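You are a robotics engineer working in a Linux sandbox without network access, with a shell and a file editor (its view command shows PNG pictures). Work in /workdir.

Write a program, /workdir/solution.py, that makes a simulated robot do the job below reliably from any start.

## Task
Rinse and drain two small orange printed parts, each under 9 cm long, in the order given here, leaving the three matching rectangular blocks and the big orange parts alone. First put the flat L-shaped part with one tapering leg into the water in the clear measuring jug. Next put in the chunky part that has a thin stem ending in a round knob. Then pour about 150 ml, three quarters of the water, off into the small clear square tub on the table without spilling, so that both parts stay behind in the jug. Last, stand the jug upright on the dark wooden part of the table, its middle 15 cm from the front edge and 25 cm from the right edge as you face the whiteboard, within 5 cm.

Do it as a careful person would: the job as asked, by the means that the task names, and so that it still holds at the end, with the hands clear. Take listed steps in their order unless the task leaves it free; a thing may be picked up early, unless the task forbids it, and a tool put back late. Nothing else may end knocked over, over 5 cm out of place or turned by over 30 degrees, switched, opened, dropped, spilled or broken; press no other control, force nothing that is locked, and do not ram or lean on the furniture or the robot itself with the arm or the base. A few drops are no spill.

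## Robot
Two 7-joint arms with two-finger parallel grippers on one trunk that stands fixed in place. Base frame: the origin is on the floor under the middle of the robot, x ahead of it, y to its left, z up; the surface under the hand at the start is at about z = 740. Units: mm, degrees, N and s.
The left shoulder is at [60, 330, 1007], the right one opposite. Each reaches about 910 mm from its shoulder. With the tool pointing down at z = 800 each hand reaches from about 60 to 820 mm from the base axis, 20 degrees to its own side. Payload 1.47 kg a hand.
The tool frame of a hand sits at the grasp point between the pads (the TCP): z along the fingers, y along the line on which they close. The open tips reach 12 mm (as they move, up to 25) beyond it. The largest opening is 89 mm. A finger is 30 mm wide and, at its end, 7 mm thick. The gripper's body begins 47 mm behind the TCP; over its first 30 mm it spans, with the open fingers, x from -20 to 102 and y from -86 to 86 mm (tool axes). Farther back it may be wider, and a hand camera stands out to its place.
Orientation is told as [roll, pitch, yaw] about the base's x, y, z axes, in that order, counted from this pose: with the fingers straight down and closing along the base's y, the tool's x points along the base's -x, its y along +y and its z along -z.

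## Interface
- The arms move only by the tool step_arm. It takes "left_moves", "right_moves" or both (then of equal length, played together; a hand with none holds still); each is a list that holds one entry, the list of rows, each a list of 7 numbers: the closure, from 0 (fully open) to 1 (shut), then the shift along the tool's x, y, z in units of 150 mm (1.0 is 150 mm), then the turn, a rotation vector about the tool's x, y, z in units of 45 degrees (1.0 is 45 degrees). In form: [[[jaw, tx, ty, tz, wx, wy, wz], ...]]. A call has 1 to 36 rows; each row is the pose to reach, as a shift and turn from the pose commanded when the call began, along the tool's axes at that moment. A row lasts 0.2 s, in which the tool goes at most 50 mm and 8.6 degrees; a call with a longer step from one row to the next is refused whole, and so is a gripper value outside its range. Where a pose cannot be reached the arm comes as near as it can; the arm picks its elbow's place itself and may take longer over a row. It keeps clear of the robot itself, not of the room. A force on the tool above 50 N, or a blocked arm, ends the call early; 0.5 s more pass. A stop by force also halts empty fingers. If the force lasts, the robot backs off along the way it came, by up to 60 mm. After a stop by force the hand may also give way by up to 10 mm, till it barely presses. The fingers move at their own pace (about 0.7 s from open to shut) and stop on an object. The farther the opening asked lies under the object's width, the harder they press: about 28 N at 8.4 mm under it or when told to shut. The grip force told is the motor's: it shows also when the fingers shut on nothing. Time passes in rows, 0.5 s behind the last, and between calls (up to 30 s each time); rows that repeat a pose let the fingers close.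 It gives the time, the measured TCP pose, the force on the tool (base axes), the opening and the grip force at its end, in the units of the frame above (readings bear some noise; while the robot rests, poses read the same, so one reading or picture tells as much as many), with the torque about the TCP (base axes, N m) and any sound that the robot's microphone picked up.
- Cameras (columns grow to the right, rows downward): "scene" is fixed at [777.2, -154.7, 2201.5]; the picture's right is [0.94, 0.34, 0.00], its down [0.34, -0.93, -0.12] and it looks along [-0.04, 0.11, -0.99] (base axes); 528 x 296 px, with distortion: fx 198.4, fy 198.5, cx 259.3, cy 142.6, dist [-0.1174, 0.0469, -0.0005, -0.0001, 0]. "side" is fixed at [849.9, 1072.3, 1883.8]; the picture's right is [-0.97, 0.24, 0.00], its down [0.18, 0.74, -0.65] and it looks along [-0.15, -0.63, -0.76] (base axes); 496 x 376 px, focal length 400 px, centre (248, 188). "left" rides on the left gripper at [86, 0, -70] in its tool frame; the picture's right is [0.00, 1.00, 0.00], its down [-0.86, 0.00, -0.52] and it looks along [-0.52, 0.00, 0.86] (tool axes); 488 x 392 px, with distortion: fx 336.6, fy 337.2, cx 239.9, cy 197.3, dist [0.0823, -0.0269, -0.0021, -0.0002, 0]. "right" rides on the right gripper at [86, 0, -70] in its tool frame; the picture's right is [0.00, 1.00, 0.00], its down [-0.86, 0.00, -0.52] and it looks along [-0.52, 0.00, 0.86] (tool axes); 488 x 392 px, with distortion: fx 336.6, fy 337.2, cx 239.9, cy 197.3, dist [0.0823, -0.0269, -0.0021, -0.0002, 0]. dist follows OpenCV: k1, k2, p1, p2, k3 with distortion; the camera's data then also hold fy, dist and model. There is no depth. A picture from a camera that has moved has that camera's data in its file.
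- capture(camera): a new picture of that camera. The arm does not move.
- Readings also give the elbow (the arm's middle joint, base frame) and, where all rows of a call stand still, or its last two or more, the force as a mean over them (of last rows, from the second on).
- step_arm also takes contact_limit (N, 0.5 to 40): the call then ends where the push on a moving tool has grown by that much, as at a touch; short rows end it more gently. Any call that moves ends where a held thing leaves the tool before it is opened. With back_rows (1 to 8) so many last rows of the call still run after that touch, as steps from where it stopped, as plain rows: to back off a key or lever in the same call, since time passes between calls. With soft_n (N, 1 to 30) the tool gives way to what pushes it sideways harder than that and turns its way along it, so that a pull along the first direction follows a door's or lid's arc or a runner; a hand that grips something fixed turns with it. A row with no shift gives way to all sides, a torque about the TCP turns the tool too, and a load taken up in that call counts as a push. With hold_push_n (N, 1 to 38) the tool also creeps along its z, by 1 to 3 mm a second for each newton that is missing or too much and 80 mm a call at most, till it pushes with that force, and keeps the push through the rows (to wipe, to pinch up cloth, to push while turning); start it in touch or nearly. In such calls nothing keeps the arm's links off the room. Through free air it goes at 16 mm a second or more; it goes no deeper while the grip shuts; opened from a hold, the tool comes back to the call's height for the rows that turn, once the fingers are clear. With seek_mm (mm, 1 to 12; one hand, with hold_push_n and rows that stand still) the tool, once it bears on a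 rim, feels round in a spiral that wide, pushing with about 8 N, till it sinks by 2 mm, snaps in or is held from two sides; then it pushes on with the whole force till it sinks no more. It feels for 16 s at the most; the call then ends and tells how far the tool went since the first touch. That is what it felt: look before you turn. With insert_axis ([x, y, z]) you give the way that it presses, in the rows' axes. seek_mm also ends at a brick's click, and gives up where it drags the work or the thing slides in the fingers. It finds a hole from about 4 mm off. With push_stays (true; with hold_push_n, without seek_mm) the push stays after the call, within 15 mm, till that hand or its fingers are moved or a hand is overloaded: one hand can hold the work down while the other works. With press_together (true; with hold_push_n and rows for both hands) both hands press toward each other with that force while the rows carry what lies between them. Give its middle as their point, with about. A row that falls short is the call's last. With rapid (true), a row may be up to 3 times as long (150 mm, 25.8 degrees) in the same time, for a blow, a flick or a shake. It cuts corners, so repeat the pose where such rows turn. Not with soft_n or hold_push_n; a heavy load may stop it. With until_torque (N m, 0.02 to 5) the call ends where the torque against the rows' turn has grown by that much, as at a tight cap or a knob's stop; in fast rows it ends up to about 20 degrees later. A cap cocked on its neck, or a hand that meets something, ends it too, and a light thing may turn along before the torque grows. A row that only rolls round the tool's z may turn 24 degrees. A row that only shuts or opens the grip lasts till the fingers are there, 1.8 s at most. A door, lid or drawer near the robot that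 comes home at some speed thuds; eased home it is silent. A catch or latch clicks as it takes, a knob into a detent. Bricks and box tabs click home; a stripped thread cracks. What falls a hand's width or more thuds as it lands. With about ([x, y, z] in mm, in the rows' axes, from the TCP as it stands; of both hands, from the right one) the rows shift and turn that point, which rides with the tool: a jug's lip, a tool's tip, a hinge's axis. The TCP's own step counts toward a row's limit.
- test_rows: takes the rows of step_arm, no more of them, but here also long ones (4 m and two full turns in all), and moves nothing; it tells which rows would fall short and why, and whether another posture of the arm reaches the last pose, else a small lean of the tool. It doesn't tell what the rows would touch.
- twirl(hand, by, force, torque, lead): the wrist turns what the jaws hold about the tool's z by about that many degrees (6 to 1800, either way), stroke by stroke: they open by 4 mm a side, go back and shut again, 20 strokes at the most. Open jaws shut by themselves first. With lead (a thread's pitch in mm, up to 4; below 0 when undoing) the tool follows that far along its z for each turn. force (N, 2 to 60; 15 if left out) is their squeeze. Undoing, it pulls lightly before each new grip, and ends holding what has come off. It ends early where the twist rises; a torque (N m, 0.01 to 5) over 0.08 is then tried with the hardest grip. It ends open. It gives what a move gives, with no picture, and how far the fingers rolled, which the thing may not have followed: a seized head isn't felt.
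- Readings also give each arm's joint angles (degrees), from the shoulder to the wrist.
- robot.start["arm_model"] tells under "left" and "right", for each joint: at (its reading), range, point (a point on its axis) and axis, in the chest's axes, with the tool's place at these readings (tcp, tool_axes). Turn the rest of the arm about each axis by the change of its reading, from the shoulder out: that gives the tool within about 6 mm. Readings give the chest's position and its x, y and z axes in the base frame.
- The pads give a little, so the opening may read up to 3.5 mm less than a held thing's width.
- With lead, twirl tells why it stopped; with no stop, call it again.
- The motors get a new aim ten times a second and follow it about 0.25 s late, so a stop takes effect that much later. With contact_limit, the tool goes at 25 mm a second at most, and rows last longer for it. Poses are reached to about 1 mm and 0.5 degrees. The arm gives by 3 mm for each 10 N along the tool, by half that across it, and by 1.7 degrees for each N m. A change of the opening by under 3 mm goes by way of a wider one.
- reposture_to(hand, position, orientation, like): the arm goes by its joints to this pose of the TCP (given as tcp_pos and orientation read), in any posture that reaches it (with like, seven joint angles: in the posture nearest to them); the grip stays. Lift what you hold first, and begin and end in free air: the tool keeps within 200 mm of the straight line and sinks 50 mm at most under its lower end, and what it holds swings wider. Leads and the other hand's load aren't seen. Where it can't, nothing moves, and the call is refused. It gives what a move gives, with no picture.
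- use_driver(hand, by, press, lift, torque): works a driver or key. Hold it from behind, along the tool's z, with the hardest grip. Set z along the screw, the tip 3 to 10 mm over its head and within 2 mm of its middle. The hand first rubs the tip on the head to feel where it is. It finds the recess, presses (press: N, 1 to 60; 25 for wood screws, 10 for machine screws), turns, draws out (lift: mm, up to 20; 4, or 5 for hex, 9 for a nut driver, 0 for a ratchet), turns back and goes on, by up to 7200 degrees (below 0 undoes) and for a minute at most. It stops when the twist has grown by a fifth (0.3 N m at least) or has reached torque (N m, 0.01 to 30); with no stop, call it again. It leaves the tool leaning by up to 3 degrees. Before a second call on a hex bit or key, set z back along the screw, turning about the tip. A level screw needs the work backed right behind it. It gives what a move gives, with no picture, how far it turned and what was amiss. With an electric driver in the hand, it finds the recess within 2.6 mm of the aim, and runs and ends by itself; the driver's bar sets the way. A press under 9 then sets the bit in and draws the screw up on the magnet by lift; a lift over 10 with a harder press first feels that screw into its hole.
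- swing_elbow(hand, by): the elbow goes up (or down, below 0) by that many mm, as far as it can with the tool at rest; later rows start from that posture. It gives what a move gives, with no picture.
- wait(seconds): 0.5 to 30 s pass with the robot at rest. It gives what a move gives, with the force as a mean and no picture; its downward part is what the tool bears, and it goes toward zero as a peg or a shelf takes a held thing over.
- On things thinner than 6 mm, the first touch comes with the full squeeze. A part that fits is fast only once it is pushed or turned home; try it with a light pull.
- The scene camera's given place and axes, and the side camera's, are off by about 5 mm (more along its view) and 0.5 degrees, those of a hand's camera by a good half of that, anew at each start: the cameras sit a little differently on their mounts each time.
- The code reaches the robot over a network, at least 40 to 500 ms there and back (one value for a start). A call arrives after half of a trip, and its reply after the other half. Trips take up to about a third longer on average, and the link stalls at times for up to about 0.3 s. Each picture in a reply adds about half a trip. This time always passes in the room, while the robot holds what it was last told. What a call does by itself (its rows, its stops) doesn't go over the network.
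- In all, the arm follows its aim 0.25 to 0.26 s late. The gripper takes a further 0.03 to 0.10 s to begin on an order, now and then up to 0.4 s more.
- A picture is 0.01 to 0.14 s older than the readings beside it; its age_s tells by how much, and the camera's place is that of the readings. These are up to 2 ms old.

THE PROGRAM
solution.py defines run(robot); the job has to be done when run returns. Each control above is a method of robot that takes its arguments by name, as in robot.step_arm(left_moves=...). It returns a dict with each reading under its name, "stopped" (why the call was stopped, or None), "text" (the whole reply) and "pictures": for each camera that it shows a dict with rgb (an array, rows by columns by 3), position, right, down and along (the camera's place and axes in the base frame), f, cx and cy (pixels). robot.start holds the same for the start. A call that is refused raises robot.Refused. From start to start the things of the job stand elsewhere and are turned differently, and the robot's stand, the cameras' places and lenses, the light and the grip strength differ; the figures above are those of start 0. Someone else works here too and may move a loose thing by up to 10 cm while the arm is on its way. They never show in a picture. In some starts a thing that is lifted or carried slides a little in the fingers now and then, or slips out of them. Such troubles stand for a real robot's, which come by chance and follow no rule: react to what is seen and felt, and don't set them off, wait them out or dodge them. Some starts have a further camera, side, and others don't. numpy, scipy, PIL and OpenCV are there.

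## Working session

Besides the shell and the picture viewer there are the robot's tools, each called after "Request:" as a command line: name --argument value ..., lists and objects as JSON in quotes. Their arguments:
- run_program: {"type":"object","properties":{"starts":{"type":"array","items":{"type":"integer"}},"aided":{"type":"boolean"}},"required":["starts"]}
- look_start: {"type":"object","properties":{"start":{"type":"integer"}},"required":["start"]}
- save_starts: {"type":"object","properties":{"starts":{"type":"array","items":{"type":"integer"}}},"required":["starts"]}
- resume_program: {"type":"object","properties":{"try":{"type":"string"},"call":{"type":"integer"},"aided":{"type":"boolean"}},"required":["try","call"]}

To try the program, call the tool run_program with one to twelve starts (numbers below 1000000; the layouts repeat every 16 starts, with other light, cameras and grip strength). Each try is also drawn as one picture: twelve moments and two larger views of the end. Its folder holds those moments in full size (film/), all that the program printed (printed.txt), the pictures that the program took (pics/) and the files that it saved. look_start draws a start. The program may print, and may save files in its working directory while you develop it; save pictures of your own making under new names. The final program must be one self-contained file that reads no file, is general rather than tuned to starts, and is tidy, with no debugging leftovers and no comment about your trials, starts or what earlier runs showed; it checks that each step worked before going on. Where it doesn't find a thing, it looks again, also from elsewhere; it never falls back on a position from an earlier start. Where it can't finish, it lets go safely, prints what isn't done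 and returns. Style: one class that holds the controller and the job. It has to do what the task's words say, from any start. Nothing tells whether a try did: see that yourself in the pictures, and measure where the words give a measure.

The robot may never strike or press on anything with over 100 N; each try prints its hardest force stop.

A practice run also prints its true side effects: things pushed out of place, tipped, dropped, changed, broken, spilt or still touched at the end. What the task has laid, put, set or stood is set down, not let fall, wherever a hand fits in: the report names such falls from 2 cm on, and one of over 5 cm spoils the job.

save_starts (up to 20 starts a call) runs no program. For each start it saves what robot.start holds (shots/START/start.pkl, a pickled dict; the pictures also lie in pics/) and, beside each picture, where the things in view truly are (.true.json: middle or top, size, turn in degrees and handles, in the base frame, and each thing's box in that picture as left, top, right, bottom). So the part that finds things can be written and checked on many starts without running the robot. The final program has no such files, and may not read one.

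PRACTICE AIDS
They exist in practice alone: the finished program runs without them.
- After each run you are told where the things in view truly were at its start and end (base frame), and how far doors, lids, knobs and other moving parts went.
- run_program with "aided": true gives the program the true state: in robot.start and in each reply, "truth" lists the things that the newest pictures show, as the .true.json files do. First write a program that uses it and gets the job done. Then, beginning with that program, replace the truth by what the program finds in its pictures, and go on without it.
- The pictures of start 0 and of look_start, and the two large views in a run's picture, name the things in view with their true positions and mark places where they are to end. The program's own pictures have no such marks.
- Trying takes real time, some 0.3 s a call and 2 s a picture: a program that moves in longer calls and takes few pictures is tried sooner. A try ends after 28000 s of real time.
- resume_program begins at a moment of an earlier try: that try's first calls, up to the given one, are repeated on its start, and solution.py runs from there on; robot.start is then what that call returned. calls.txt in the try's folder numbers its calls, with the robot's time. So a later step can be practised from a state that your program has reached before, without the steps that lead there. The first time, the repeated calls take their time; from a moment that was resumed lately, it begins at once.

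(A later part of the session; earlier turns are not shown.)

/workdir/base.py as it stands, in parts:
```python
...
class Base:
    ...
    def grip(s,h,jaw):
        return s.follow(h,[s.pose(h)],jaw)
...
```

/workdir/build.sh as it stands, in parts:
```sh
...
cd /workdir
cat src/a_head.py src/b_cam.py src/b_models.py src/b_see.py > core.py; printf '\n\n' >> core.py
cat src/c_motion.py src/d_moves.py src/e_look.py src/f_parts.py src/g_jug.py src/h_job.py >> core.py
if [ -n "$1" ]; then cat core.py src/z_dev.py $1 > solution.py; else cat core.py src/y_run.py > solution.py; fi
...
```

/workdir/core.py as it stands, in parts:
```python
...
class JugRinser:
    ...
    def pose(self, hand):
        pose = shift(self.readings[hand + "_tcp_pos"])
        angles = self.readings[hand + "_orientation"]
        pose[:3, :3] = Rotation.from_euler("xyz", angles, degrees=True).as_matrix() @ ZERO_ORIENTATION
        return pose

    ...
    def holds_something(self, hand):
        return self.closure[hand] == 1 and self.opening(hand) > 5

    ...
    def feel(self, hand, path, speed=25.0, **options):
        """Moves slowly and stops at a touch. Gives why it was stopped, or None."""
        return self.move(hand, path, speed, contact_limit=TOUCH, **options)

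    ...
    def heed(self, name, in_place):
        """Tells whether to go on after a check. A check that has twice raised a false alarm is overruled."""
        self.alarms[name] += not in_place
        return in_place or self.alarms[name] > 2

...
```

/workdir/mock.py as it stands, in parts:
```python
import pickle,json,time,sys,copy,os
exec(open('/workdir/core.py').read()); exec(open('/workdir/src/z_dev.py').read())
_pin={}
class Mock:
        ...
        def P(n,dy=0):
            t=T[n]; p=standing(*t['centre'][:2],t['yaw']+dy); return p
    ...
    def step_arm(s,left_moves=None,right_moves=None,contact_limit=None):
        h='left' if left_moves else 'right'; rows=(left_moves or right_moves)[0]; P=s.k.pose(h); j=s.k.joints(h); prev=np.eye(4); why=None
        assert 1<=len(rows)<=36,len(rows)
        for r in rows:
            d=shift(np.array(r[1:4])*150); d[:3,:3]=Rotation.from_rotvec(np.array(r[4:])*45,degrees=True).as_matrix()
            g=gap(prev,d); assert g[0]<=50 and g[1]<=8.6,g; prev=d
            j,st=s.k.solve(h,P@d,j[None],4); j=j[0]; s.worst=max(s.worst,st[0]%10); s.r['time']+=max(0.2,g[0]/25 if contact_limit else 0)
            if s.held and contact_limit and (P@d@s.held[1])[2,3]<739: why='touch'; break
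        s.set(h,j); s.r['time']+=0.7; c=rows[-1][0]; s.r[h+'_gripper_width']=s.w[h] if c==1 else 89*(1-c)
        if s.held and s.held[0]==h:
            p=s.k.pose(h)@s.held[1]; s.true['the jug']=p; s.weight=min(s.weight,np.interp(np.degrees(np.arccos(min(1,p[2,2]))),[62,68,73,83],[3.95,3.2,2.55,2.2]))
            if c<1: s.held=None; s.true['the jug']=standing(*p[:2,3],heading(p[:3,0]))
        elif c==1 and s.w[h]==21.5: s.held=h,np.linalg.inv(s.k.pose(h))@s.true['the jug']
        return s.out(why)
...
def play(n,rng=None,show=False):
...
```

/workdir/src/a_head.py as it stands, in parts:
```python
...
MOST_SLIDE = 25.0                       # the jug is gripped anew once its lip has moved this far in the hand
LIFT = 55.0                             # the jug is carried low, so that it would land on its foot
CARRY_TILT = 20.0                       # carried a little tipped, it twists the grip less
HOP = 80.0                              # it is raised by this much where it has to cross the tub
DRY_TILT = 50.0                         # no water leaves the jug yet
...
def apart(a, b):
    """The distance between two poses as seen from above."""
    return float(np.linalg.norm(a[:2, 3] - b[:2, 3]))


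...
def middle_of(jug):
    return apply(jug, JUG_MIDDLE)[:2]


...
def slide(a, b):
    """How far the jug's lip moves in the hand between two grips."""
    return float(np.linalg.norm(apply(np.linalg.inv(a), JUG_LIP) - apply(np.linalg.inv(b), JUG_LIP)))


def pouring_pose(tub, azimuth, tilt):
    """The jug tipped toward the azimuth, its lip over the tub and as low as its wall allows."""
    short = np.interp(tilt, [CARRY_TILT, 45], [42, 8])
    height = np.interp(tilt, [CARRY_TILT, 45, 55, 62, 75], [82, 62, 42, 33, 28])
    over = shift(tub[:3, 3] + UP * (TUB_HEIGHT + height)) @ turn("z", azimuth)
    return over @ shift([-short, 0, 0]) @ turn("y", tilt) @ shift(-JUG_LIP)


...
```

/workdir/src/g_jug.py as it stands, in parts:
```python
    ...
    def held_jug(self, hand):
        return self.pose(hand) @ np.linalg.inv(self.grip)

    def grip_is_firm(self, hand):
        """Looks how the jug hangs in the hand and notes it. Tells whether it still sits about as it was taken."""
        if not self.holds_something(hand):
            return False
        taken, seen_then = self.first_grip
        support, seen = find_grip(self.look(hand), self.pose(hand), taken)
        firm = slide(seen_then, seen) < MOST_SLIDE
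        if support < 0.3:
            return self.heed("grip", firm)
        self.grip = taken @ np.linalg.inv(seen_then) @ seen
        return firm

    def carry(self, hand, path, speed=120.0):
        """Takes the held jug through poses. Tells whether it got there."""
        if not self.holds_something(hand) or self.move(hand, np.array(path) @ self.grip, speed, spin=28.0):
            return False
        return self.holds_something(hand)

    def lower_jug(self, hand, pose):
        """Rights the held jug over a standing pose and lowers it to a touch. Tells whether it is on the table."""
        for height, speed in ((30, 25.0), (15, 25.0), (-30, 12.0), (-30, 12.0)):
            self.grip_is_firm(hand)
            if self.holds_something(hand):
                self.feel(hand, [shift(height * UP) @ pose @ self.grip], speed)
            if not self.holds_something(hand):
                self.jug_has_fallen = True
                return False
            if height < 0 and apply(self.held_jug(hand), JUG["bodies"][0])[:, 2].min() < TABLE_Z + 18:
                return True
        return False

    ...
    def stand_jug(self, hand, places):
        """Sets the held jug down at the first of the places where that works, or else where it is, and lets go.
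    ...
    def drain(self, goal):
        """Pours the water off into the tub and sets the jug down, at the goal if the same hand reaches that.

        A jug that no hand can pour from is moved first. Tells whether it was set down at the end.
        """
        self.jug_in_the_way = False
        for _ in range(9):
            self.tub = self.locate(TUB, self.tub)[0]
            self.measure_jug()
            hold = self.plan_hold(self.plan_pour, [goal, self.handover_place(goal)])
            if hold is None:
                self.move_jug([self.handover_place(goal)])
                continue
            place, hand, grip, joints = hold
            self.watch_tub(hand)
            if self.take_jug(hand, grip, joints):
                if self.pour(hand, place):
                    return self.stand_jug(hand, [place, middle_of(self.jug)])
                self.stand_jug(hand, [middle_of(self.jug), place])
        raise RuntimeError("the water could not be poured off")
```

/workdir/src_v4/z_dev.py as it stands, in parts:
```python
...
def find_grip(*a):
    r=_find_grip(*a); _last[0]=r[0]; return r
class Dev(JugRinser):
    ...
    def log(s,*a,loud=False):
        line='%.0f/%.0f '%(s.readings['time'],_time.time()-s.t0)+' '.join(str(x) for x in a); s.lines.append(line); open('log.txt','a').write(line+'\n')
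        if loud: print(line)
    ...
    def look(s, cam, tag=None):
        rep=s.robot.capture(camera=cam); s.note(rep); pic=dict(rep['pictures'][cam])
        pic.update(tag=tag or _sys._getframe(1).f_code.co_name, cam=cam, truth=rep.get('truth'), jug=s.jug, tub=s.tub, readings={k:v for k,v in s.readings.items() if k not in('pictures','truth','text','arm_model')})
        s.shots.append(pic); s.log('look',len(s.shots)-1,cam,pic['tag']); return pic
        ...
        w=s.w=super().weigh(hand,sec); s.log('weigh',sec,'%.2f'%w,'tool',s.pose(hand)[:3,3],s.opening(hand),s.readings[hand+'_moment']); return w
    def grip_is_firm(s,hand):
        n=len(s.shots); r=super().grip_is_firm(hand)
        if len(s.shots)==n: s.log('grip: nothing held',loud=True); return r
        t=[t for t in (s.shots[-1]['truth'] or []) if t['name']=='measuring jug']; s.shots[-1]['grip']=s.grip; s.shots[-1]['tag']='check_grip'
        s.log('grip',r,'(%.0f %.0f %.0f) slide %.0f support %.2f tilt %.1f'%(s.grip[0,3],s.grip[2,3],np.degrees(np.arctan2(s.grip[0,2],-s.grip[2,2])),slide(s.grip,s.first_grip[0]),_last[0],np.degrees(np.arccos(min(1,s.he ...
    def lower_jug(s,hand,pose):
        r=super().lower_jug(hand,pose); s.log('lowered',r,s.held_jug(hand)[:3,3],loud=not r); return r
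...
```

```bash
cd /workdir && cat runs/02[4-8]_*/log.txt | grep " grip " | python3 -c "
import sys,re,numpy as np
R=[]
for l in sys.stdin:
    m=re.search(r'grip (\w+) .*slide (\d+) support ([\d.]+) tilt ([\d.]+) true (\S+)',l)
    if m and m[5].isdigit(): R.append((m[1]=='True',float(m[2]),float(m[3]),float(m[4]),float(m[5])))
R=np.array(R); print(len(R))
for lo,hi in ((0,10),(10,45),(45,60),(60,90)):
    r=R[(R[:,4]>=lo)&(R[:,4]<hi)]; print(lo,hi,len(r),'support pct',np.percentile(r[:,2],[0,5,25,50]).round(2))
print(R[R[:,2]<0.56].round(2).tolist())
"; ls runs | grep "^02[4-8]" | tr '\n' ' '
```

```text
164
0 10 29 support pct [0.25 0.43 0.73 0.79]
10 45 65 support pct [0.33 0.61 0.77 0.81]
45 60 19 support pct [0.41 0.48 0.66 0.8 ]
60 90 51 support pct [0.3  0.4  0.54 0.76]
[[1.0, 5.0, 0.54, 48.4, 51.0], [1.0, 4.0, 0.49, 67.2, 69.0], [1.0, 3.0, 0.54, 73.9, 74.0], [1.0, 1.0, 0.54, 72.9, 74.0], [1.0, 2.0, 0.52, 74.6, 75.0], [1.0, 7.0, 0.53, 50.6, 54.0], [1.0, 8.0, 0.47, 68.0, 72.0], [1.0, 9.0, 0.49, 74.1, 75.0], [1.0, 5.0, 0.5, 75.2, 75.0], [0.0, 4.0, 0.25, 0.2, 1.0], [1.0, 4.0, 0.27, 0.3, 1.0], [1.0, 4.0, 0.47, 70.7, 72.0], [1.0, 7.0, 0.42, 69.7, 75.0], [0.0, 38.0, 0.41, 10.3, 54.0], [0.0, 28.0, 0.37, 23.2, 63.0], [0.0, 62.0, 0.33, 6.7, 40.0], [0.0, 52.0, 0.34, 4.0, 34.0], [1.0, 3.0, 0.49, 49.3, 51.0], [1.0, 11.0, 0.4, 70.2, 70.0], [1.0, 7.0, 0.42, 76.0, 74.0], [1.0, 12.0, 0.4, 75.7, 75.0], [0.0, 12.0, 0.3, 77.4, 77.0]]
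024_start0 024_start24 024_start3 024_start33 024_start35 024_start38 024_start39 024_start40 025_start41 025_start42 025_start43 025_start44 025_start45 025_start46 025_start47 025_start48 025_start49 025_start50 025_start51 025_start52 026_start53 026_start54 026_start55 026_start56 026_start57 026_start58 026_start59 026_start60 026_start61 026_start62 026_start63 026_start64 027_start61 028_start24 028_start33 028_start38 028_start50 028_start55 028_start60 028_start61 028_start62 
```

```bash
cd /workdir && cp -r src src_v5 && python3 - <<'E'
import re
p='src/a_head.py'; s=open(p).read()
s=s.replace("LIFT = 55.0                             # the jug is carried low, so that it would land on its foot",
            "LIFT = 70.0                             # the jug is carried low, but clear of the table even if it slides")
s=s.replace("HOP = 80.0 ","HOP = 70.0 ")
s=s.replace("[82, 62, 42, 33, 28]","[97, 62, 42, 33, 28]")
open(p,'w').write(s)
p='src/g_jug.py'; s=open(p).read()
old=s[s.index("    def grip_is_firm(self, hand):"):s.index("    def carry(self, hand, path")]
new='''    def note_grip(self, hand):
        """Looks how the jug hangs in the hand, and notes it if that shows clearly.

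        Tells whether it did show clearly, and whether the jug seems to sit about as it was taken.
        """
        taken, seen_then = self.first_grip
        support, seen = find_grip(self.look(hand), self.pose(hand), taken)
        firm = slide(seen_then, seen) < MOST_SLIDE
        clear = support > (0.3 if firm else 0.5)
        if clear:
            self.grip = taken @ np.linalg.inv(seen_then) @ seen
        return clear, firm

    def grip_is_firm(self, hand):
        if not self.holds_something(hand):
            return False
        clear, firm = self.note_grip(hand)
        return firm if clear else self.heed("grip", firm)

'''
s=s.replace(old,new)
s=s.replace('''            self.grip_is_firm(hand)
            if self.holds_something(hand):
                self.feel(''','''            if self.holds_something(hand):
                self.note_grip(hand)
                self.feel(''')
s=s.replace('''                self.stand_jug(hand, [middle_of(self.jug), place])
        raise''','''                under_way = apart(self.held_jug(hand), self.jug) > 50
                self.stand_jug(hand, [middle_of(self.jug), place] if under_way else [])
        raise''')
open(p,'w').write(s)
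p='src/z_dev.py'; s=open(p).read()
old=s[s.index("    def grip_is_firm(s,hand):"):s.index("    def lower_jug(s,hand,pose):")]
new='''    def note_grip(s,hand):
        r=super().note_grip(hand)
        t=[t for t in (s.shots[-1]['truth'] or []) if t['name']=='measuring jug']; s.shots[-1]['grip']=s.grip; s.shots[-1]['tag']='check_grip'
        s.log('grip',r[1] if r[0] else 'unclear%s'%r[1],'(%.0f %.0f %.0f) slide %.0f support %.2f tilt %.1f'%(s.grip[0,3],s.grip[2,3],np.degrees(np.arctan2(s.grip[0,2],-s.grip[2,2])),slide(s.grip,s.first_grip[0]),_last[0],np.degrees(np.arccos(min(1,s.held_jug(hand)[2,2])))),'true',t and t[0].get('tilt'),loud=not r[1]); return r
'''
s=s.replace(old,new); open(p,'w').write(s)
E
./build.sh ex8.py; (python3 -c "
exec(open('mock.py').read().split('if __name__')[0])
for n in range(0,8): play(n)" > m_a.txt 2>&1 &); python3 -c "
exec(open('mock.py').read().split('if __name__')[0])
for n in range(8,16): play(n)" > m_b.txt 2>&1; sleep 20; cat m_a.txt m_b.txt | grep -v "^$" | sed 's/array//g; s/  */ /g' | cut -c1-130 | grep -v poured
```

```text
1350 solution.py
== 0 (482 -10 90) (457 135 -2) (684 448 -92) (679 2 -21)
 130 hold (([ 420., -170.]), 'left', ([-69., 0., 124.]), ([ 43., 31., 6., 79., -9., 76., -40.])) 15s
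 161 tip az 90 -> 50.0 True [ 21. -3. 4. 129. 55. 48. -100.]
 end 272 s, cpu 62, worst 0.35 [ 0. -0.]
== 1 (432 -10 90) (383 285 -147) (669 512 -177) (762 -38 78)
 130 hold (([ 370., -170.]), 'left', ([-69., 0., 124.]), ([ 46., 24., 6., 90., -8., 73., -36.])) 10s
 162 tip az 70 -> 50.0 True [ 32. -25. -27. 145. 31. 71. -116.]
 end 275 s, cpu 35, worst 0.40 [ 0. -0.]
== 2 (482 -110 90) (423 162 -146) (672 304 -131) (770 -200 -118)
 133 hold (([ 420., -270.]), 'right', ([-72., 0., 125.]), ([ 14., -5., -3., 130., 18., 54., 90.])) 6s
 162 tip az 150 -> 50.0 True [ 39. 31. 21. 82. -48. 74. 103.]
 end 277 s, cpu 22, worst 0.32 [-0. 0.]
== 3 (532 -110 90) (487 163 -13) (761 242 118) (745 -25 -159)
 146 hold (([ 470., -270.]), 'right', ([-69., 0., 124.]), ([ 22., 5., -9., 117., 10., 56., 98.])) 3s
 175 tip az 150 -> 50.0 True [ 57. 38. -7. 72. -40. 68. 96.]
 end 289 s, cpu 18, worst 0.70 [-0. 0.]
== 4 (473 -132 -45) (415 41 -6) (666 213 -8) (694 -127 -103)
 127 hold (([ 420., -270.]), 'right', ([-69., 0., 124.]), ([ 34., -4., 5., 128., -9., 56., -91.])) 5s
 162 tip az 115 -> 50.0 True [ 44. 15. 7. 103. -39. 86. 128.]
 end 274 s, cpu 19, worst 0.36 [-0. 0.]
== 5 (482 -110 90) (467 218 82) (699 187 -64) (762 -188 162)
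 130 hold (([430., 0., 180.]), 'left', ([-67., 0., 124.]), ([ 55., 46., -7., 56., 3., 81., -41.])) 8s
 163 tip az 90 -> 50.0 True [ 31. -6. -20. 133. 56. 57. -112.]
 268 hold (([ 420., -270.]), 'right', ([-72., 0., 125.]), ([31., 19., -4., 98., 15., 72., 52.])) 4s
 end 322 s, cpu 31, worst 0.29 [-0. 0.]
== 6 (432 -210 90) (393 84 -141) (674 323 -8) (832 -274 11)
 134 hold (([ 369., -370.]), 'right', ([-69., 0., 124.]), ([-19., -17., 20., 140., 16., 58., 81.])) 4s
 165 tip az 110 -> 50.0 True [ 20. 26. 44. 94. -46. 101. 142.]
 end 279 s, cpu 20, worst 0.58 [-0. 0.]
== 7 (483 -10 90) (453 117 -75) (744 389 132) (695 46 -23)
 133 hold (([ 419., -170.]), 'left', ([-69., 0., 124.]), ([ 42., 31., 6., 79., -9., 76., -40.])) 9s
 166 tip az 90 -> 50.0 True [ 2. -3. 26. 129. 56. 47. -100.]
 end 278 s, cpu 27, worst 0.36 [ 0. -0.]
== 8 (429 -131 -52) (396 66 -51) (608 322 4) (849 -128 -90)
 135 hold (([ 370., -270.]), 'right', ([-72., 0., 125.]), ([ 43., -6., 5., 130., -17., 60., -71.])) 8s
 169 tip az 128 -> 50.0 True [ 47. 12. 5. 105. -36. 76. 117.]
 end 281 s, cpu 56, worst 0.40 [-0. 0.]
== 9 (482 -60 90) (448 229 -80) (715 346 -152) (690 -33 -141)
 132 hold (([ 420., -220.]), 'left', ([-69., 0., 124.]), ([ 47., 41., 5., 64., -9., 82., -37.])) 9s
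 164 tip az 70 -> 50.0 True [ 20. -8. -10. 132. 43. 71. -119.]
 end 277 s, cpu 35, worst 0.34 [ 0. -0.]
== 10 (482 -110 90) (421 183 -121) (754 336 -80) (786 -158 -105)
 128 hold (([ 420., -270.]), 'right', ([-72., 0., 125.]), ([ 14., -5., -3., 130., 18., 54., 90.])) 5s
 158 tip az 150 -> 50.0 True [ 42. 34. 21. 76. -48. 77. 103.]
 end 273 s, cpu 22, worst 0.33 [-0. 0.]
== 11 (483 -10 90) (444 191 -16) (626 292 179) (813 -64 -29)
 133 hold (([ 419., -170.]), 'left', ([-69., 0., 124.]), ([ 42., 31., 6., 79., -9., 76., -40.])) 7s
 165 tip az 70 -> 50.0 True [ 8. -8. 8. 131. 47. 69. -117.]
 end 278 s, cpu 22, worst 0.34 [ 0. -0.]
== 12 (432 -60 90) (404 84 169) (647 353 132) (789 -96 154)
 135 hold (([ 370., -220.]), 'left', ([-69., 0., 124.]), ([ 49., 33., 6., 77., -8., 77., -33.])) 10s
 166 tip az 70 -> 50.0 True [ 31. -6. 2. 132. 52. 56. -107.]
 end 277 s, cpu 25, worst 0.36 [ 0. -0.]
== 13 (412 -11 -113) (370 160 179) (629 372 6) (658 18 23)
 133 hold (([ 370., -170.]), 'left', ([-72., 0., 125.]), ([ 32., 1., -5., 123., 18., 56., 84.])) 11s
 172 tip az 67 -> 50.0 True [ 51. -22. -20. 143. 33. 57. -99.]
 end 287 s, cpu 27, worst 0.31 [-0. -0.]
== 14 (418 -133 -118) (398 228 -49) (663 214 150) (632 -116 12)
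 131 hold (([ 370., -270.]), 'left', ([-69., 0., 124.]), ([ 2., 23., 46., 102., -10., 60., 113.])) 9s
 167 tip az -118 -> 50.0 True [-31. -30. 46. 147. -26. 47. 92.]
 end 289 s, cpu 25, worst 1.48 [ 0. -0.]
== 15 (533 -60 90) (464 86 137) (747 271 29) (826 -111 98)
 136 hold (([ 469., -220.]), 'right', ([-69., 0., 124.]), ([ 30., 8., -11., 114., 11., 56., 103.])) 6s
 165 tip az 130 -> 50.0 True [ 46. 25. 5. 90. -44. 79. 115.]
 end 276 s, cpu 23, worst 0.37 [ 0. -0.]
```

```bash
cd /workdir && python3 - <<'E' 2>&1 | sed 's/array//g; s/  */ /g' | cut -c1-170 | tail -30
src=open('mock.py').read().split('if __name__')[0].replace("s.worst=max(s.worst,st[0]%10);","s.worst=max(s.worst,st[0]%10); (st[0]>1.0) and print('HIGH %.0f'%s.r['time'],h,st[0].round(2),j.round(),(P@d)[:3,3].round(),bool(s.held));")
exec(src); play(14)
E
```

```text
== 14 (418 -133 -118) (398 228 -49) (663 214 150) (632 -116 12)
HIGH 265 left 1.01 [ 61. 63. 32. 35. -35. 90. -60.] [ 324. -311. 894.] True
HIGH 272 left 1.16 [ 62. 65. 31. 31. -35. 92. -60.] [ 320. -315. 896.] False
HIGH 272 left 1.44 [ 65. 68. 30. 23. -35. 95. -62.] [ 319. -316. 906.] False
HIGH 273 left 1.48 [ 66. 67. 28. 22. -33. 96. -63.] [ 318. -316. 913.] False
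HIGH 273 left 11.47 [ 66. 67. 25. 22. -30. 96. -63.] [ 318. -317. 918.] False
HIGH 273 left 11.47 [ 67. 66. 22. 23. -28. 96. -64.] [ 318. -317. 921.] False
HIGH 274 left 1.47 [ 67. 66. 22. 23. -28. 96. -64.] [ 317. -315. 920.] False
HIGH 275 left 1.07 [ 63. 60. 26. 33. -29. 93. -61.] [ 314. -308. 928.] False
The job is done. By weight, 146 ml were poured off.
 131 hold (([ 370., -270.]), 'left', ([-69., 0., 124.]), ([ 2., 23., 46., 102., -10., 60., 113.])) 17s
 167 tip az -118 -> 50.0 True [-31. -30. 46. 147. -26. 47. 92.]
 251 poured True 146 ml
 end 289 s, cpu 54, worst 1.48 [ 0. -0.]
```

Request:
run_program --starts '[62,61,33,50,38,55,65,66,67,68]' --aided true

```text
start 62: the program ran to its end; ended at 432 s after 123 calls; force stops 0; side effects: none; picture: runs/029_start62/film.png
truly, at the start (base frame, mm): printed gripper finger middle [663.0, 214.0, 747.0], turned 150.0 degrees; measuring jug middle [425.0, -120.0, 812.0], turned 62.0 degrees; printed pivot arm middle [632.0, -116.0, 753.0], turned 12.0 degrees; empty parts tub middle [398.0, 228.0, 782.0], turned -49.0 degrees; work table top [713.0, 90.0, 740.0], turned -90.0 degrees; block two brass insert middle [500.0, 135.0, 757.0], slid to 0.0 (shut 0.0, open 4.0); block one brass insert middle [500.0, 200.0, 757.0], slid to 0.0 (shut 0.0, open 4.0); block three brass insert middle [500.0, 70.0, 757.0], slid to 0.0 (shut 0.0, open 4.0); printed mount block middle [500.0, 135.0, 748.0], turned -95.0 degrees; signal wire middle [544.0, -116.0, 741.0]; signal wire middle [546.0, -114.0, 741.0]; printed mount block middle [500.0, 200.0, 748.0], turned -86.0 degrees; printed mount block middle [500.0, 70.0, 748.0], turned -87.0 degrees; bus adapter board middle [611.0, -220.0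, 746.0], turned 164.0 degrees; new ring bearing middle [512.0, 290.0, 743.0], turned -90.0 degrees
truly, at the end (base frame, mm): printed gripper finger middle [417.0, -250.0, 792.0], turned -77.0 degrees; measuring jug middle [373.0, -276.0, 812.0], turned -139.0 degrees; printed pivot arm middle [397.0, -257.0, 767.0], turned 120.0 degrees; empty parts tub middle [398.0, 228.0, 782.0], turned -49.0 degrees; work table top [713.0, 90.0, 740.0], turned -90.0 degrees; cycloid disc middle [512.0, 380.0, 744.0], turned -90.0 degrees; harness wire middle [532.0, -671.0, 772.0]
truly, parts that move: block two brass insert slides from 0 (shut) to 4 (open) mm: 0 at the start, 0 to 0 on the way, 0 at the end; block one brass insert slides from 0 (shut) to 4 (open) mm: 0 at the start, 0 to 0 on the way, 0 at the end; block three brass insert slides from 0 (shut) to 4 (open) mm: 0 at the start, 0 to 0 on the way, 0 at the end; motor six rotor turns from 0 (shut) to 360 (open) degrees: 0 at the start, 0 to 0 on the way, 0 at the end; iron heat key slides from 0 (shut) to 2 (open) mm: -0 at the start, -0 to -0 on the way, -0 at the end
389/1621 poured True 144 ml
408/1686 grip False (-72 138 13) slide 26 support 0.83 tilt 5.1 true 5
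418/1702 SHORT left [ 323. -321.  943.] [ 327. -314.  898.] [ 65.  69.  28.  23. -34.  95. -63.]
The job is done. By weight, 144 ml were poured off.

start 61: the program ran to its end; ended at 443 s after 130 calls; force stops 0; side effects: none; picture: runs/029_start61/film.png
truly, at the start (base frame, mm): printed gripper finger middle [629.0, 372.0, 747.0], turned 6.0 degrees; measuring jug middle [418.0, 3.0, 812.0], turned 67.0 degrees; printed pivot arm middle [658.0, 18.0, 753.0], turned 23.0 degrees; empty parts tub middle [370.0, 160.0, 782.0], turned 179.0 degrees; work table top [713.0, 190.0, 740.0], turned -90.0 degrees; signal wire middle [544.0, -16.0, 741.0]; signal wire middle [546.0, -14.0, 741.0]
truly, at the end (base frame, mm): printed gripper finger middle [400.0, -123.0, 798.0], turned 150.0 degrees; measuring jug middle [372.0, -166.0, 812.0], turned -112.0 degrees; printed pivot arm middle [388.0, -138.0, 767.0], turned 140.0 degrees; empty parts tub middle [370.0, 160.0, 782.0], turned 179.0 degrees; work table top [713.0, 190.0, 740.0], turned -90.0 degrees; harness wire middle [532.0, -571.0, 772.0]; cycloid disc middle [512.0, 480.0, 744.0], turned -90.0 degrees; heat shrink pack middle [667.0, -640.0, 872.0], turned -90.0 degrees; harness wire middle [543.0, -595.0, 772.0]; harness wire middle [518.0, -576.0, 756.0]; harness wire middle [540.0, -607.0, 767.0]; harness wire middle [542.0, -559.0, 755.0]; new ring bearing middle [512.0, 390.0, 743.0], turned -90.0 degrees; harness wire middle [531.0, -649.0, 773.0]
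truly, parts that move: block three brass insert slides from 0 (shut) to 4 (open) mm: 0 at the start, 0 to 0 on the way, 0 at the end; block two brass insert slides from 0 (shut) to 4 (open) mm: 0 at the start, 0 to 0 on the way, 0 at the end; block one brass insert slides from 0 (shut) to 4 (open) mm: 0 at the start, 0 to 0 on the way, 0 at the end; motor six rotor turns from 0 (shut) to 360 (open) degrees: 0 at the start, 0 to 0 on the way, 0 at the end; iron heat key slides from 0 (shut) to 2 (open) mm: -0 at the start, -0 to -0 on the way, -0 at the end
135/243 pinched False 89.0
140/267 find the chunky part with the knob (661 -64 17) z 750 like 0.93
402/1522 poured True 156 ml
The job is done. By weight, 156 ml were poured off.

start 33: the program ran to its end; ended at 471 s after 145 calls; force stops 0; side effects: none; picture: runs/029_start33/film.png
truly, at the start (base frame, mm): printed gripper finger middle [669.0, 512.0, 747.0], turned -177.0 degrees; measuring jug middle [432.0, -25.0, 812.0], turned -90.0 degrees; printed pivot arm middle [762.0, -38.0, 753.0], turned 78.0 degrees; empty parts tub middle [383.0, 285.0, 782.0], turned -147.0 degrees; work table top [713.0, 190.0, 740.0], turned -90.0 degrees; signal wire middle [544.0, -16.0, 741.0]; signal wire middle [546.0, -14.0, 741.0]; bus adapter board middle [611.0, -120.0, 746.0], turned 164.0 degrees; bus adapter board middle [612.0, -170.0, 746.0], turned -29.0 degrees
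truly, at the end (base frame, mm): printed gripper finger middle [383.0, -139.0, 761.0], turned 52.0 degrees; measuring jug middle [382.0, -176.0, 812.0], turned -109.0 degrees; printed pivot arm middle [408.0, -162.0, 777.0], turned -10.0 degrees; empty parts tub middle [383.0, 285.0, 782.0], turned -147.0 degrees; work table top [713.0, 190.0, 740.0], turned -90.0 degrees; harness wire middle [532.0, -571.0, 772.0]; cycloid disc middle [512.0, 480.0, 744.0], turned -90.0 degrees; heat shrink pack middle [667.0, -640.0, 872.0], turned -90.0 degrees; harness wire middle [543.0, -595.0, 772.0]; harness wire middle [518.0, -576.0, 756.0]; harness wire middle [540.0, -607.0, 767.0]; harness wire middle [542.0, -559.0, 755.0]; new ring bearing middle [512.0, 390.0, 743.0], turned -90.0 degrees; harness wire middle [531.0, -649.0, 773.0]; block one brass insert middle [500.0, 300.0, 757.0], slid to 0.0 (shut 0.0, open 4.0)
truly, parts that move: block three brass insert slides from 0 (shut) to 4 (open) mm: 0 at the start, 0 to 0 on the way, 0 at the end; block two brass insert slides from 0 (shut) to 4 (open) mm: 0 at the start, 0 to 0 on the way, 0 at the end; block one brass insert slides from 0 (shut) to 4 (open) mm: 0 at the start, 0 to 0 on the way, 0 at the end; trip button slides from 0 (shut) to 3 (open) mm: -0 at the start, -0 to -0 on the way, -0 at the end; motor six rotor turns from 0 (shut) to 360 (open) degrees: 0 at the start, 0 to 0 on the way, 0 at the end; iron heat key slides from 0 (shut) to 2 (open) mm: -0 at the start, -0 to -0 on the way, -0 at the end
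67/131 release [ 648.  495. 1009.] 0.0 [0.6, -0.5, 0.6]
81/156 find the flat L-shaped part (648 489 148) z 748 like 0.94
187/308 pinched False 88.8
192/328 find the chunky part with the knob (725 -68 77) z 750 like 0.94
430/1556 poured True 146 ml
The job is done. By weight, 146 ml were poured off.

start 50: the program ran to its end; ended at 386 s after 116 calls; force stops 0; side effects: none; picture: runs/029_start50/film.png
truly, at the start (base frame, mm): printed gripper finger middle [672.0, 304.0, 747.0], turned -131.0 degrees; measuring jug middle [482.0, -125.0, 812.0], turned -90.0 degrees; printed pivot arm middle [770.0, -200.0, 753.0], turned -118.0 degrees; empty parts tub middle [423.0, 162.0, 782.0], turned -146.0 degrees; work table top [763.0, 90.0, 740.0], turned -90.0 degrees; block three brass insert middle [550.0, 70.0, 757.0], slid to 0.0 (shut 0.0, open 4.0); printed mount block middle [550.0, 70.0, 748.0], turned -87.0 degrees; printed mount block middle [550.0, 135.0, 748.0], turned -95.0 degrees; printed mount block middle [550.0, 200.0, 748.0], turned -86.0 degrees
truly, at the end (base frame, mm): printed gripper finger middle [425.0, -244.0, 763.0], turned 165.0 degrees; measuring jug middle [432.0, -274.0, 812.0], turned -70.0 degrees; printed pivot arm middle [417.0, -265.0, 767.0], turned 163.0 degrees; empty parts tub middle [423.0, 162.0, 782.0], turned -146.0 degrees; work table top [763.0, 90.0, 740.0], turned -90.0 degrees
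truly, parts that move: block three brass insert slides from 0 (shut) to 4 (open) mm: 0 at the start, 0 to 0 on the way, 0 at the end; block two brass insert slides from 0 (shut) to 4 (open) mm: 0 at the start, 0 to 0 on the way, 0 at the end; block one brass insert slides from 0 (shut) to 4 (open) mm: 0 at the start, 0 to 0 on the way, 0 at the end; motor six rotor turns from 0 (shut) to 360 (open) degrees: 0 at the start, 0 to 0 on the way, 0 at the end
341/1283 poured True 149 ml
The job is done. By weight, 149 ml were poured off.

start 38: the program ran to its end; ended at 367 s after 117 calls; force stops 0; side effects: none; picture: runs/029_start38/film.png
truly, at the start (base frame, mm): printed gripper finger middle [674.0, 323.0, 747.0], turned -8.0 degrees; measuring jug middle [432.0, -225.0, 812.0], turned -90.0 degrees; printed pivot arm middle [832.0, -274.0, 753.0], turned 11.0 degrees; empty parts tub middle [393.0, 84.0, 782.0], turned -141.0 degrees; work table top [712.0, -10.0, 740.0], turned -90.0 degrees; block one brass insert middle [500.0, 100.0, 757.0], slid to 0.0 (shut 0.0, open 4.0); block two brass insert middle [500.0, 35.0, 757.0], slid to 0.0 (shut 0.0, open 4.0); printed mount block middle [500.0, 100.0, 748.0], turned -86.0 degrees; printed mount block middle [500.0, 35.0, 748.0], turned -95.0 degrees; block three brass insert middle [500.0, -30.0, 757.0], slid to 0.0 (shut 0.0, open 4.0); printed mount block middle [500.0, -30.0, 748.0], turned -87.0 degrees; new ring bearing middle [512.0, 190.0, 743.0], turned -90.0 degrees; cycloid disc middle [512.0, 280.0, 744.0], turned -90.0 degrees; signal wire middle [544.0, -216.0, 741.0]
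truly, at the end (base frame, mm): printed gripper finger middle [391.0, -322.0, 775.0], turned -20.0 degrees; measuring jug middle [387.0, -368.0, 812.0], turned -70.0 degrees; printed pivot arm middle [365.0, -355.0, 767.0], turned -96.0 degrees; empty parts tub middle [393.0, 84.0, 782.0], turned -141.0 degrees; work table top [712.0, -10.0, 740.0], turned -90.0 degrees; rubber stud cap middle [624.0, 526.0, 765.0], turned -176.0 degrees
truly, parts that move: block one brass insert slides from 0 (shut) to 4 (open) mm: 0 at the start, 0 to 0 on the way, 0 at the end; block two brass insert slides from 0 (shut) to 4 (open) mm: 0 at the start, 0 to 0 on the way, 0 at the end; block three brass insert slides from 0 (shut) to 4 (open) mm: 0 at the start, 0 to 0 on the way, 0 at the end; trip button slides from 0 (shut) to 3 (open) mm: -0 at the start, -0 to -0 on the way, -0 at the end; reset lever turns from 0 (shut) to 35 (open) degrees: 0.3 at the start, 0.3 to 0.3 on the way, 0.3 at the end; press carriage slides from 0 (shut) to 32 (open) mm: -0 at the start, -0 to -0 on the way, -0 at the end; motor six rotor turns from 0 (shut) to 360 (open) degrees: 0 at the start, 0 to 0 on the way, 0 at the end
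323/1031 poured True 148 ml
The job is done. By weight, 148 ml were poured off.

start 55: the program ran to its end; ended at 407 s after 123 calls; force stops 0; side effects: none; picture: runs/029_start55/film.png
truly, at the start (base frame, mm): printed gripper finger middle [744.0, 389.0, 747.0], turned 132.0 degrees; measuring jug middle [482.0, -25.0, 812.0], turned -90.0 degrees; printed pivot arm middle [695.0, 46.0, 753.0], turned -23.0 degrees; empty parts tub middle [453.0, 117.0, 782.0], turned -75.0 degrees; work table top [763.0, 190.0, 740.0], turned -90.0 degrees
truly, at the end (base frame, mm): printed gripper finger middle [470.0, -142.0, 791.0], turned -67.0 degrees; measuring jug middle [431.0, -177.0, 812.0], turned -130.0 degrees; printed pivot arm middle [447.0, -154.0, 767.0], turned 127.0 degrees; empty parts tub middle [453.0, 117.0, 782.0], turned -75.0 degrees; work table top [763.0, 190.0, 740.0], turned -90.0 degrees; harness wire middle [582.0, -571.0, 772.0]; cycloid disc middle [562.0, 480.0, 744.0], turned -90.0 degrees; harness wire middle [568.0, -576.0, 756.0]; harness wire middle [593.0, -595.0, 772.0]
truly, parts that move: block three brass insert slides from 0 (shut) to 4 (open) mm: 0 at the start, 0 to 0 on the way, 0 at the end; block two brass insert slides from 0 (shut) to 4 (open) mm: 0 at the start, 0 to 0 on the way, 0 at the end; block one brass insert slides from 0 (shut) to 4 (open) mm: 0 at the start, 0 to 0 on the way, 0 at the end; motor six rotor turns from 0 (shut) to 360 (open) degrees: 0 at the start, 0 to 0 on the way, 0 at the end
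369/1503 poured True 150 ml
The job is done. By weight, 150 ml were poured off.

start 65: the program ran to its end; ended at 477 s after 141 calls; force stops 0; side effects: none; picture: runs/029_start65/film.png
truly, at the start (base frame, mm): printed gripper finger middle [669.0, 512.0, 747.0], turned -177.0 degrees; measuring jug middle [432.0, -25.0, 812.0], turned -90.0 degrees; printed pivot arm middle [762.0, -38.0, 753.0], turned 78.0 degrees; empty parts tub middle [383.0, 285.0, 782.0], turned -147.0 degrees; work table top [713.0, 190.0, 740.0], turned -90.0 degrees; signal wire middle [544.0, -16.0, 741.0]; signal wire middle [546.0, -14.0, 741.0]; bus adapter board middle [611.0, -120.0, 746.0], turned 164.0 degrees
truly, at the end (base frame, mm): printed gripper finger middle [385.0, -147.0, 763.0], turned 160.0 degrees; measuring jug middle [379.0, -178.0, 812.0], turned -110.0 degrees; printed pivot arm middle [387.0, -143.0, 787.0], turned 103.0 degrees; empty parts tub middle [383.0, 285.0, 782.0], turned -147.0 degrees; work table top [713.0, 190.0, 740.0], turned -90.0 degrees; harness wire middle [532.0, -571.0, 772.0]; cycloid disc middle [512.0, 480.0, 744.0], turned -90.0 degrees; heat shrink pack middle [667.0, -640.0, 872.0], turned -90.0 degrees; harness wire middle [543.0, -595.0, 772.0]; harness wire middle [518.0, -576.0, 756.0]; harness wire middle [540.0, -607.0, 767.0]; harness wire middle [542.0, -559.0, 755.0]; new ring bearing middle [512.0, 390.0, 743.0], turned -90.0 degrees; harness wire middle [531.0, -649.0, 773.0]
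truly, parts that move: block three brass insert slides from 0 (shut) to 4 (open) mm: 0 at the start, 0 to 0 on the way, 0 at the end; block two brass insert slides from 0 (shut) to 4 (open) mm: 0 at the start, 0 to 0 on the way, 0 at the end; block one brass insert slides from 0 (shut) to 4 (open) mm: 0 at the start, 0 to 0 on the way, 0 at the end; motor six rotor turns from 0 (shut) to 360 (open) degrees: 0 at the start, 0 to 0 on the way, 0 at the end; trip button slides from 0 (shut) to 3 (open) mm: -0 at the start, -0 to -0 on the way, -0 at the end; iron heat key slides from 0 (shut) to 2 (open) mm: -0 at the start, -0 to -0 on the way, -0 at the end
144/262 pinched False 89.0
148/283 find the chunky part with the knob (690 -51 84) z 750 like 0.93
433/1663 poured True 148 ml
The job is done. By weight, 148 ml were poured off.

start 66: the program ran to its end; ended at 496 s after 159 calls; force stops 0; side effects: none; picture: runs/029_start66/film.png
truly, at the start (base frame, mm): printed gripper finger middle [672.0, 304.0, 747.0], turned -131.0 degrees; measuring jug middle [482.0, -125.0, 812.0], turned -90.0 degrees; printed pivot arm middle [770.0, -200.0, 753.0], turned -118.0 degrees; empty parts tub middle [423.0, 162.0, 782.0], turned -146.0 degrees; work table top [763.0, 90.0, 740.0], turned -90.0 degrees; printed mount block middle [550.0, 135.0, 748.0], turned -95.0 degrees
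truly, at the end (base frame, mm): printed gripper finger middle [421.0, -248.0, 756.0], turned 63.0 degrees; measuring jug middle [431.0, -274.0, 812.0], turned -69.0 degrees; printed pivot arm middle [432.0, -271.0, 757.0], turned -84.0 degrees; empty parts tub middle [423.0, 162.0, 782.0], turned -146.0 degrees; work table top [763.0, 90.0, 740.0], turned -90.0 degrees
truly, parts that move: block three brass insert slides from 0 (shut) to 4 (open) mm: 0 at the start, 0 to 0 on the way, 0 at the end; block two brass insert slides from 0 (shut) to 4 (open) mm: 0 at the start, 0 to 0 on the way, 0 at the end; block one brass insert slides from 0 (shut) to 4 (open) mm: 0 at the start, 0 to 0 on the way, 0 at the end; motor six rotor turns from 0 (shut) to 360 (open) degrees: 0 at the start, 0 to 0 on the way, 0 at the end
289/950 grip unclearFalse (-69 139 11) slide 6 support 0.44 tilt 68.2 true 72
299/1042 poured False 92 ml
455/1800 poured True 153 ml
The job is done. By weight, 153 ml were poured off.

start 67: the program ran to its end; ended at 630 s after 190 calls; force stops 0; side effects: none; picture: runs/029_start67/film.png
truly, at the start (base frame, mm): printed gripper finger middle [761.0, 242.0, 747.0], turned 118.0 degrees; measuring jug middle [532.0, -125.0, 812.0], turned -90.0 degrees; printed pivot arm middle [745.0, -25.0, 753.0], turned -159.0 degrees; empty parts tub middle [487.0, 163.0, 782.0], turned -13.0 degrees; work table top [813.0, 90.0, 740.0], turned -90.0 degrees
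truly, at the end (base frame, mm): printed gripper finger middle [461.0, -241.0, 759.0], turned 38.0 degrees; measuring jug middle [479.0, -271.0, 812.0], turned -49.0 degrees; printed pivot arm middle [452.0, -266.0, 784.0], turned -175.0 degrees; empty parts tub middle [487.0, 163.0, 782.0], turned -13.0 degrees; work table top [813.0, 90.0, 740.0], turned -90.0 degrees
truly, parts that move: block three brass insert slides from 0 (shut) to 4 (open) mm: 0 at the start, 0 to 0 on the way, 0 at the end; block two brass insert slides from 0 (shut) to 4 (open) mm: 0 at the start, 0 to 0 on the way, 0 at the end; block one brass insert slides from 0 (shut) to 4 (open) mm: 0 at the start, 0 to 0 on the way, 0 at the end; motor six rotor turns from 0 (shut) to 360 (open) degrees: 0 at the start, 0 to 0 on the way, 0 at the end
70/124 pinched False 88.6
75/146 find the flat L-shaped part (672 205 114) z 748 like 0.94
164/266 find the flat L-shaped part (672 205 120) z 748 like 0.94
396/656 take False 88.7
584/1686 poured True 149 ml
The job is done. By weight, 149 ml were poured off.

start 68: the program ran to its end; ended at 377 s after 117 calls; force stops 0; side effects: none; picture: runs/029_start68/film.png
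truly, at the start (base frame, mm): printed gripper finger middle [666.0, 213.0, 747.0], turned -8.0 degrees; measuring jug middle [462.0, -121.0, 812.0], turned 135.0 degrees; printed pivot arm middle [694.0, -127.0, 753.0], turned -103.0 degrees; empty parts tub middle [415.0, 41.0, 782.0], turned -6.0 degrees; work table top [763.0, 90.0, 740.0], turned -90.0 degrees; block two brass insert middle [550.0, 135.0, 757.0], slid to 0.0 (shut 0.0, open 4.0); printed mount block middle [550.0, 70.0, 748.0], turned -87.0 degrees; printed mount block middle [550.0, 135.0, 748.0], turned -95.0 degrees; block one brass insert middle [550.0, 200.0, 757.0], slid to 0.0 (shut 0.0, open 4.0); printed mount block middle [550.0, 200.0, 748.0], turned -86.0 degrees
truly, at the end (base frame, mm): printed gripper finger middle [408.0, -242.0, 761.0], turned 83.0 degrees; measuring jug middle [430.0, -271.0, 812.0], turned -65.0 degrees; printed pivot arm middle [442.0, -248.0, 777.0], turned 39.0 degrees; empty parts tub middle [415.0, 41.0, 782.0], turned -6.0 degrees; work table top [763.0, 90.0, 740.0], turned -90.0 degrees
truly, parts that move: block two brass insert slides from 0 (shut) to 4 (open) mm: 0 at the start, 0 to 0 on the way, 0 at the end; block one brass insert slides from 0 (shut) to 4 (open) mm: 0 at the start, 0 to 0 on the way, 0 at the end; block three brass insert slides from 0 (shut) to 4 (open) mm: 0 at the start, 0 to 0 on the way, 0 at the end; motor six rotor turns from 0 (shut) to 360 (open) degrees: 0 at the start, 0 to 0 on the way, 0 at the end
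339/1438 poured True 145 ml
The job is done. By weight, 145 ml were poured off.
```

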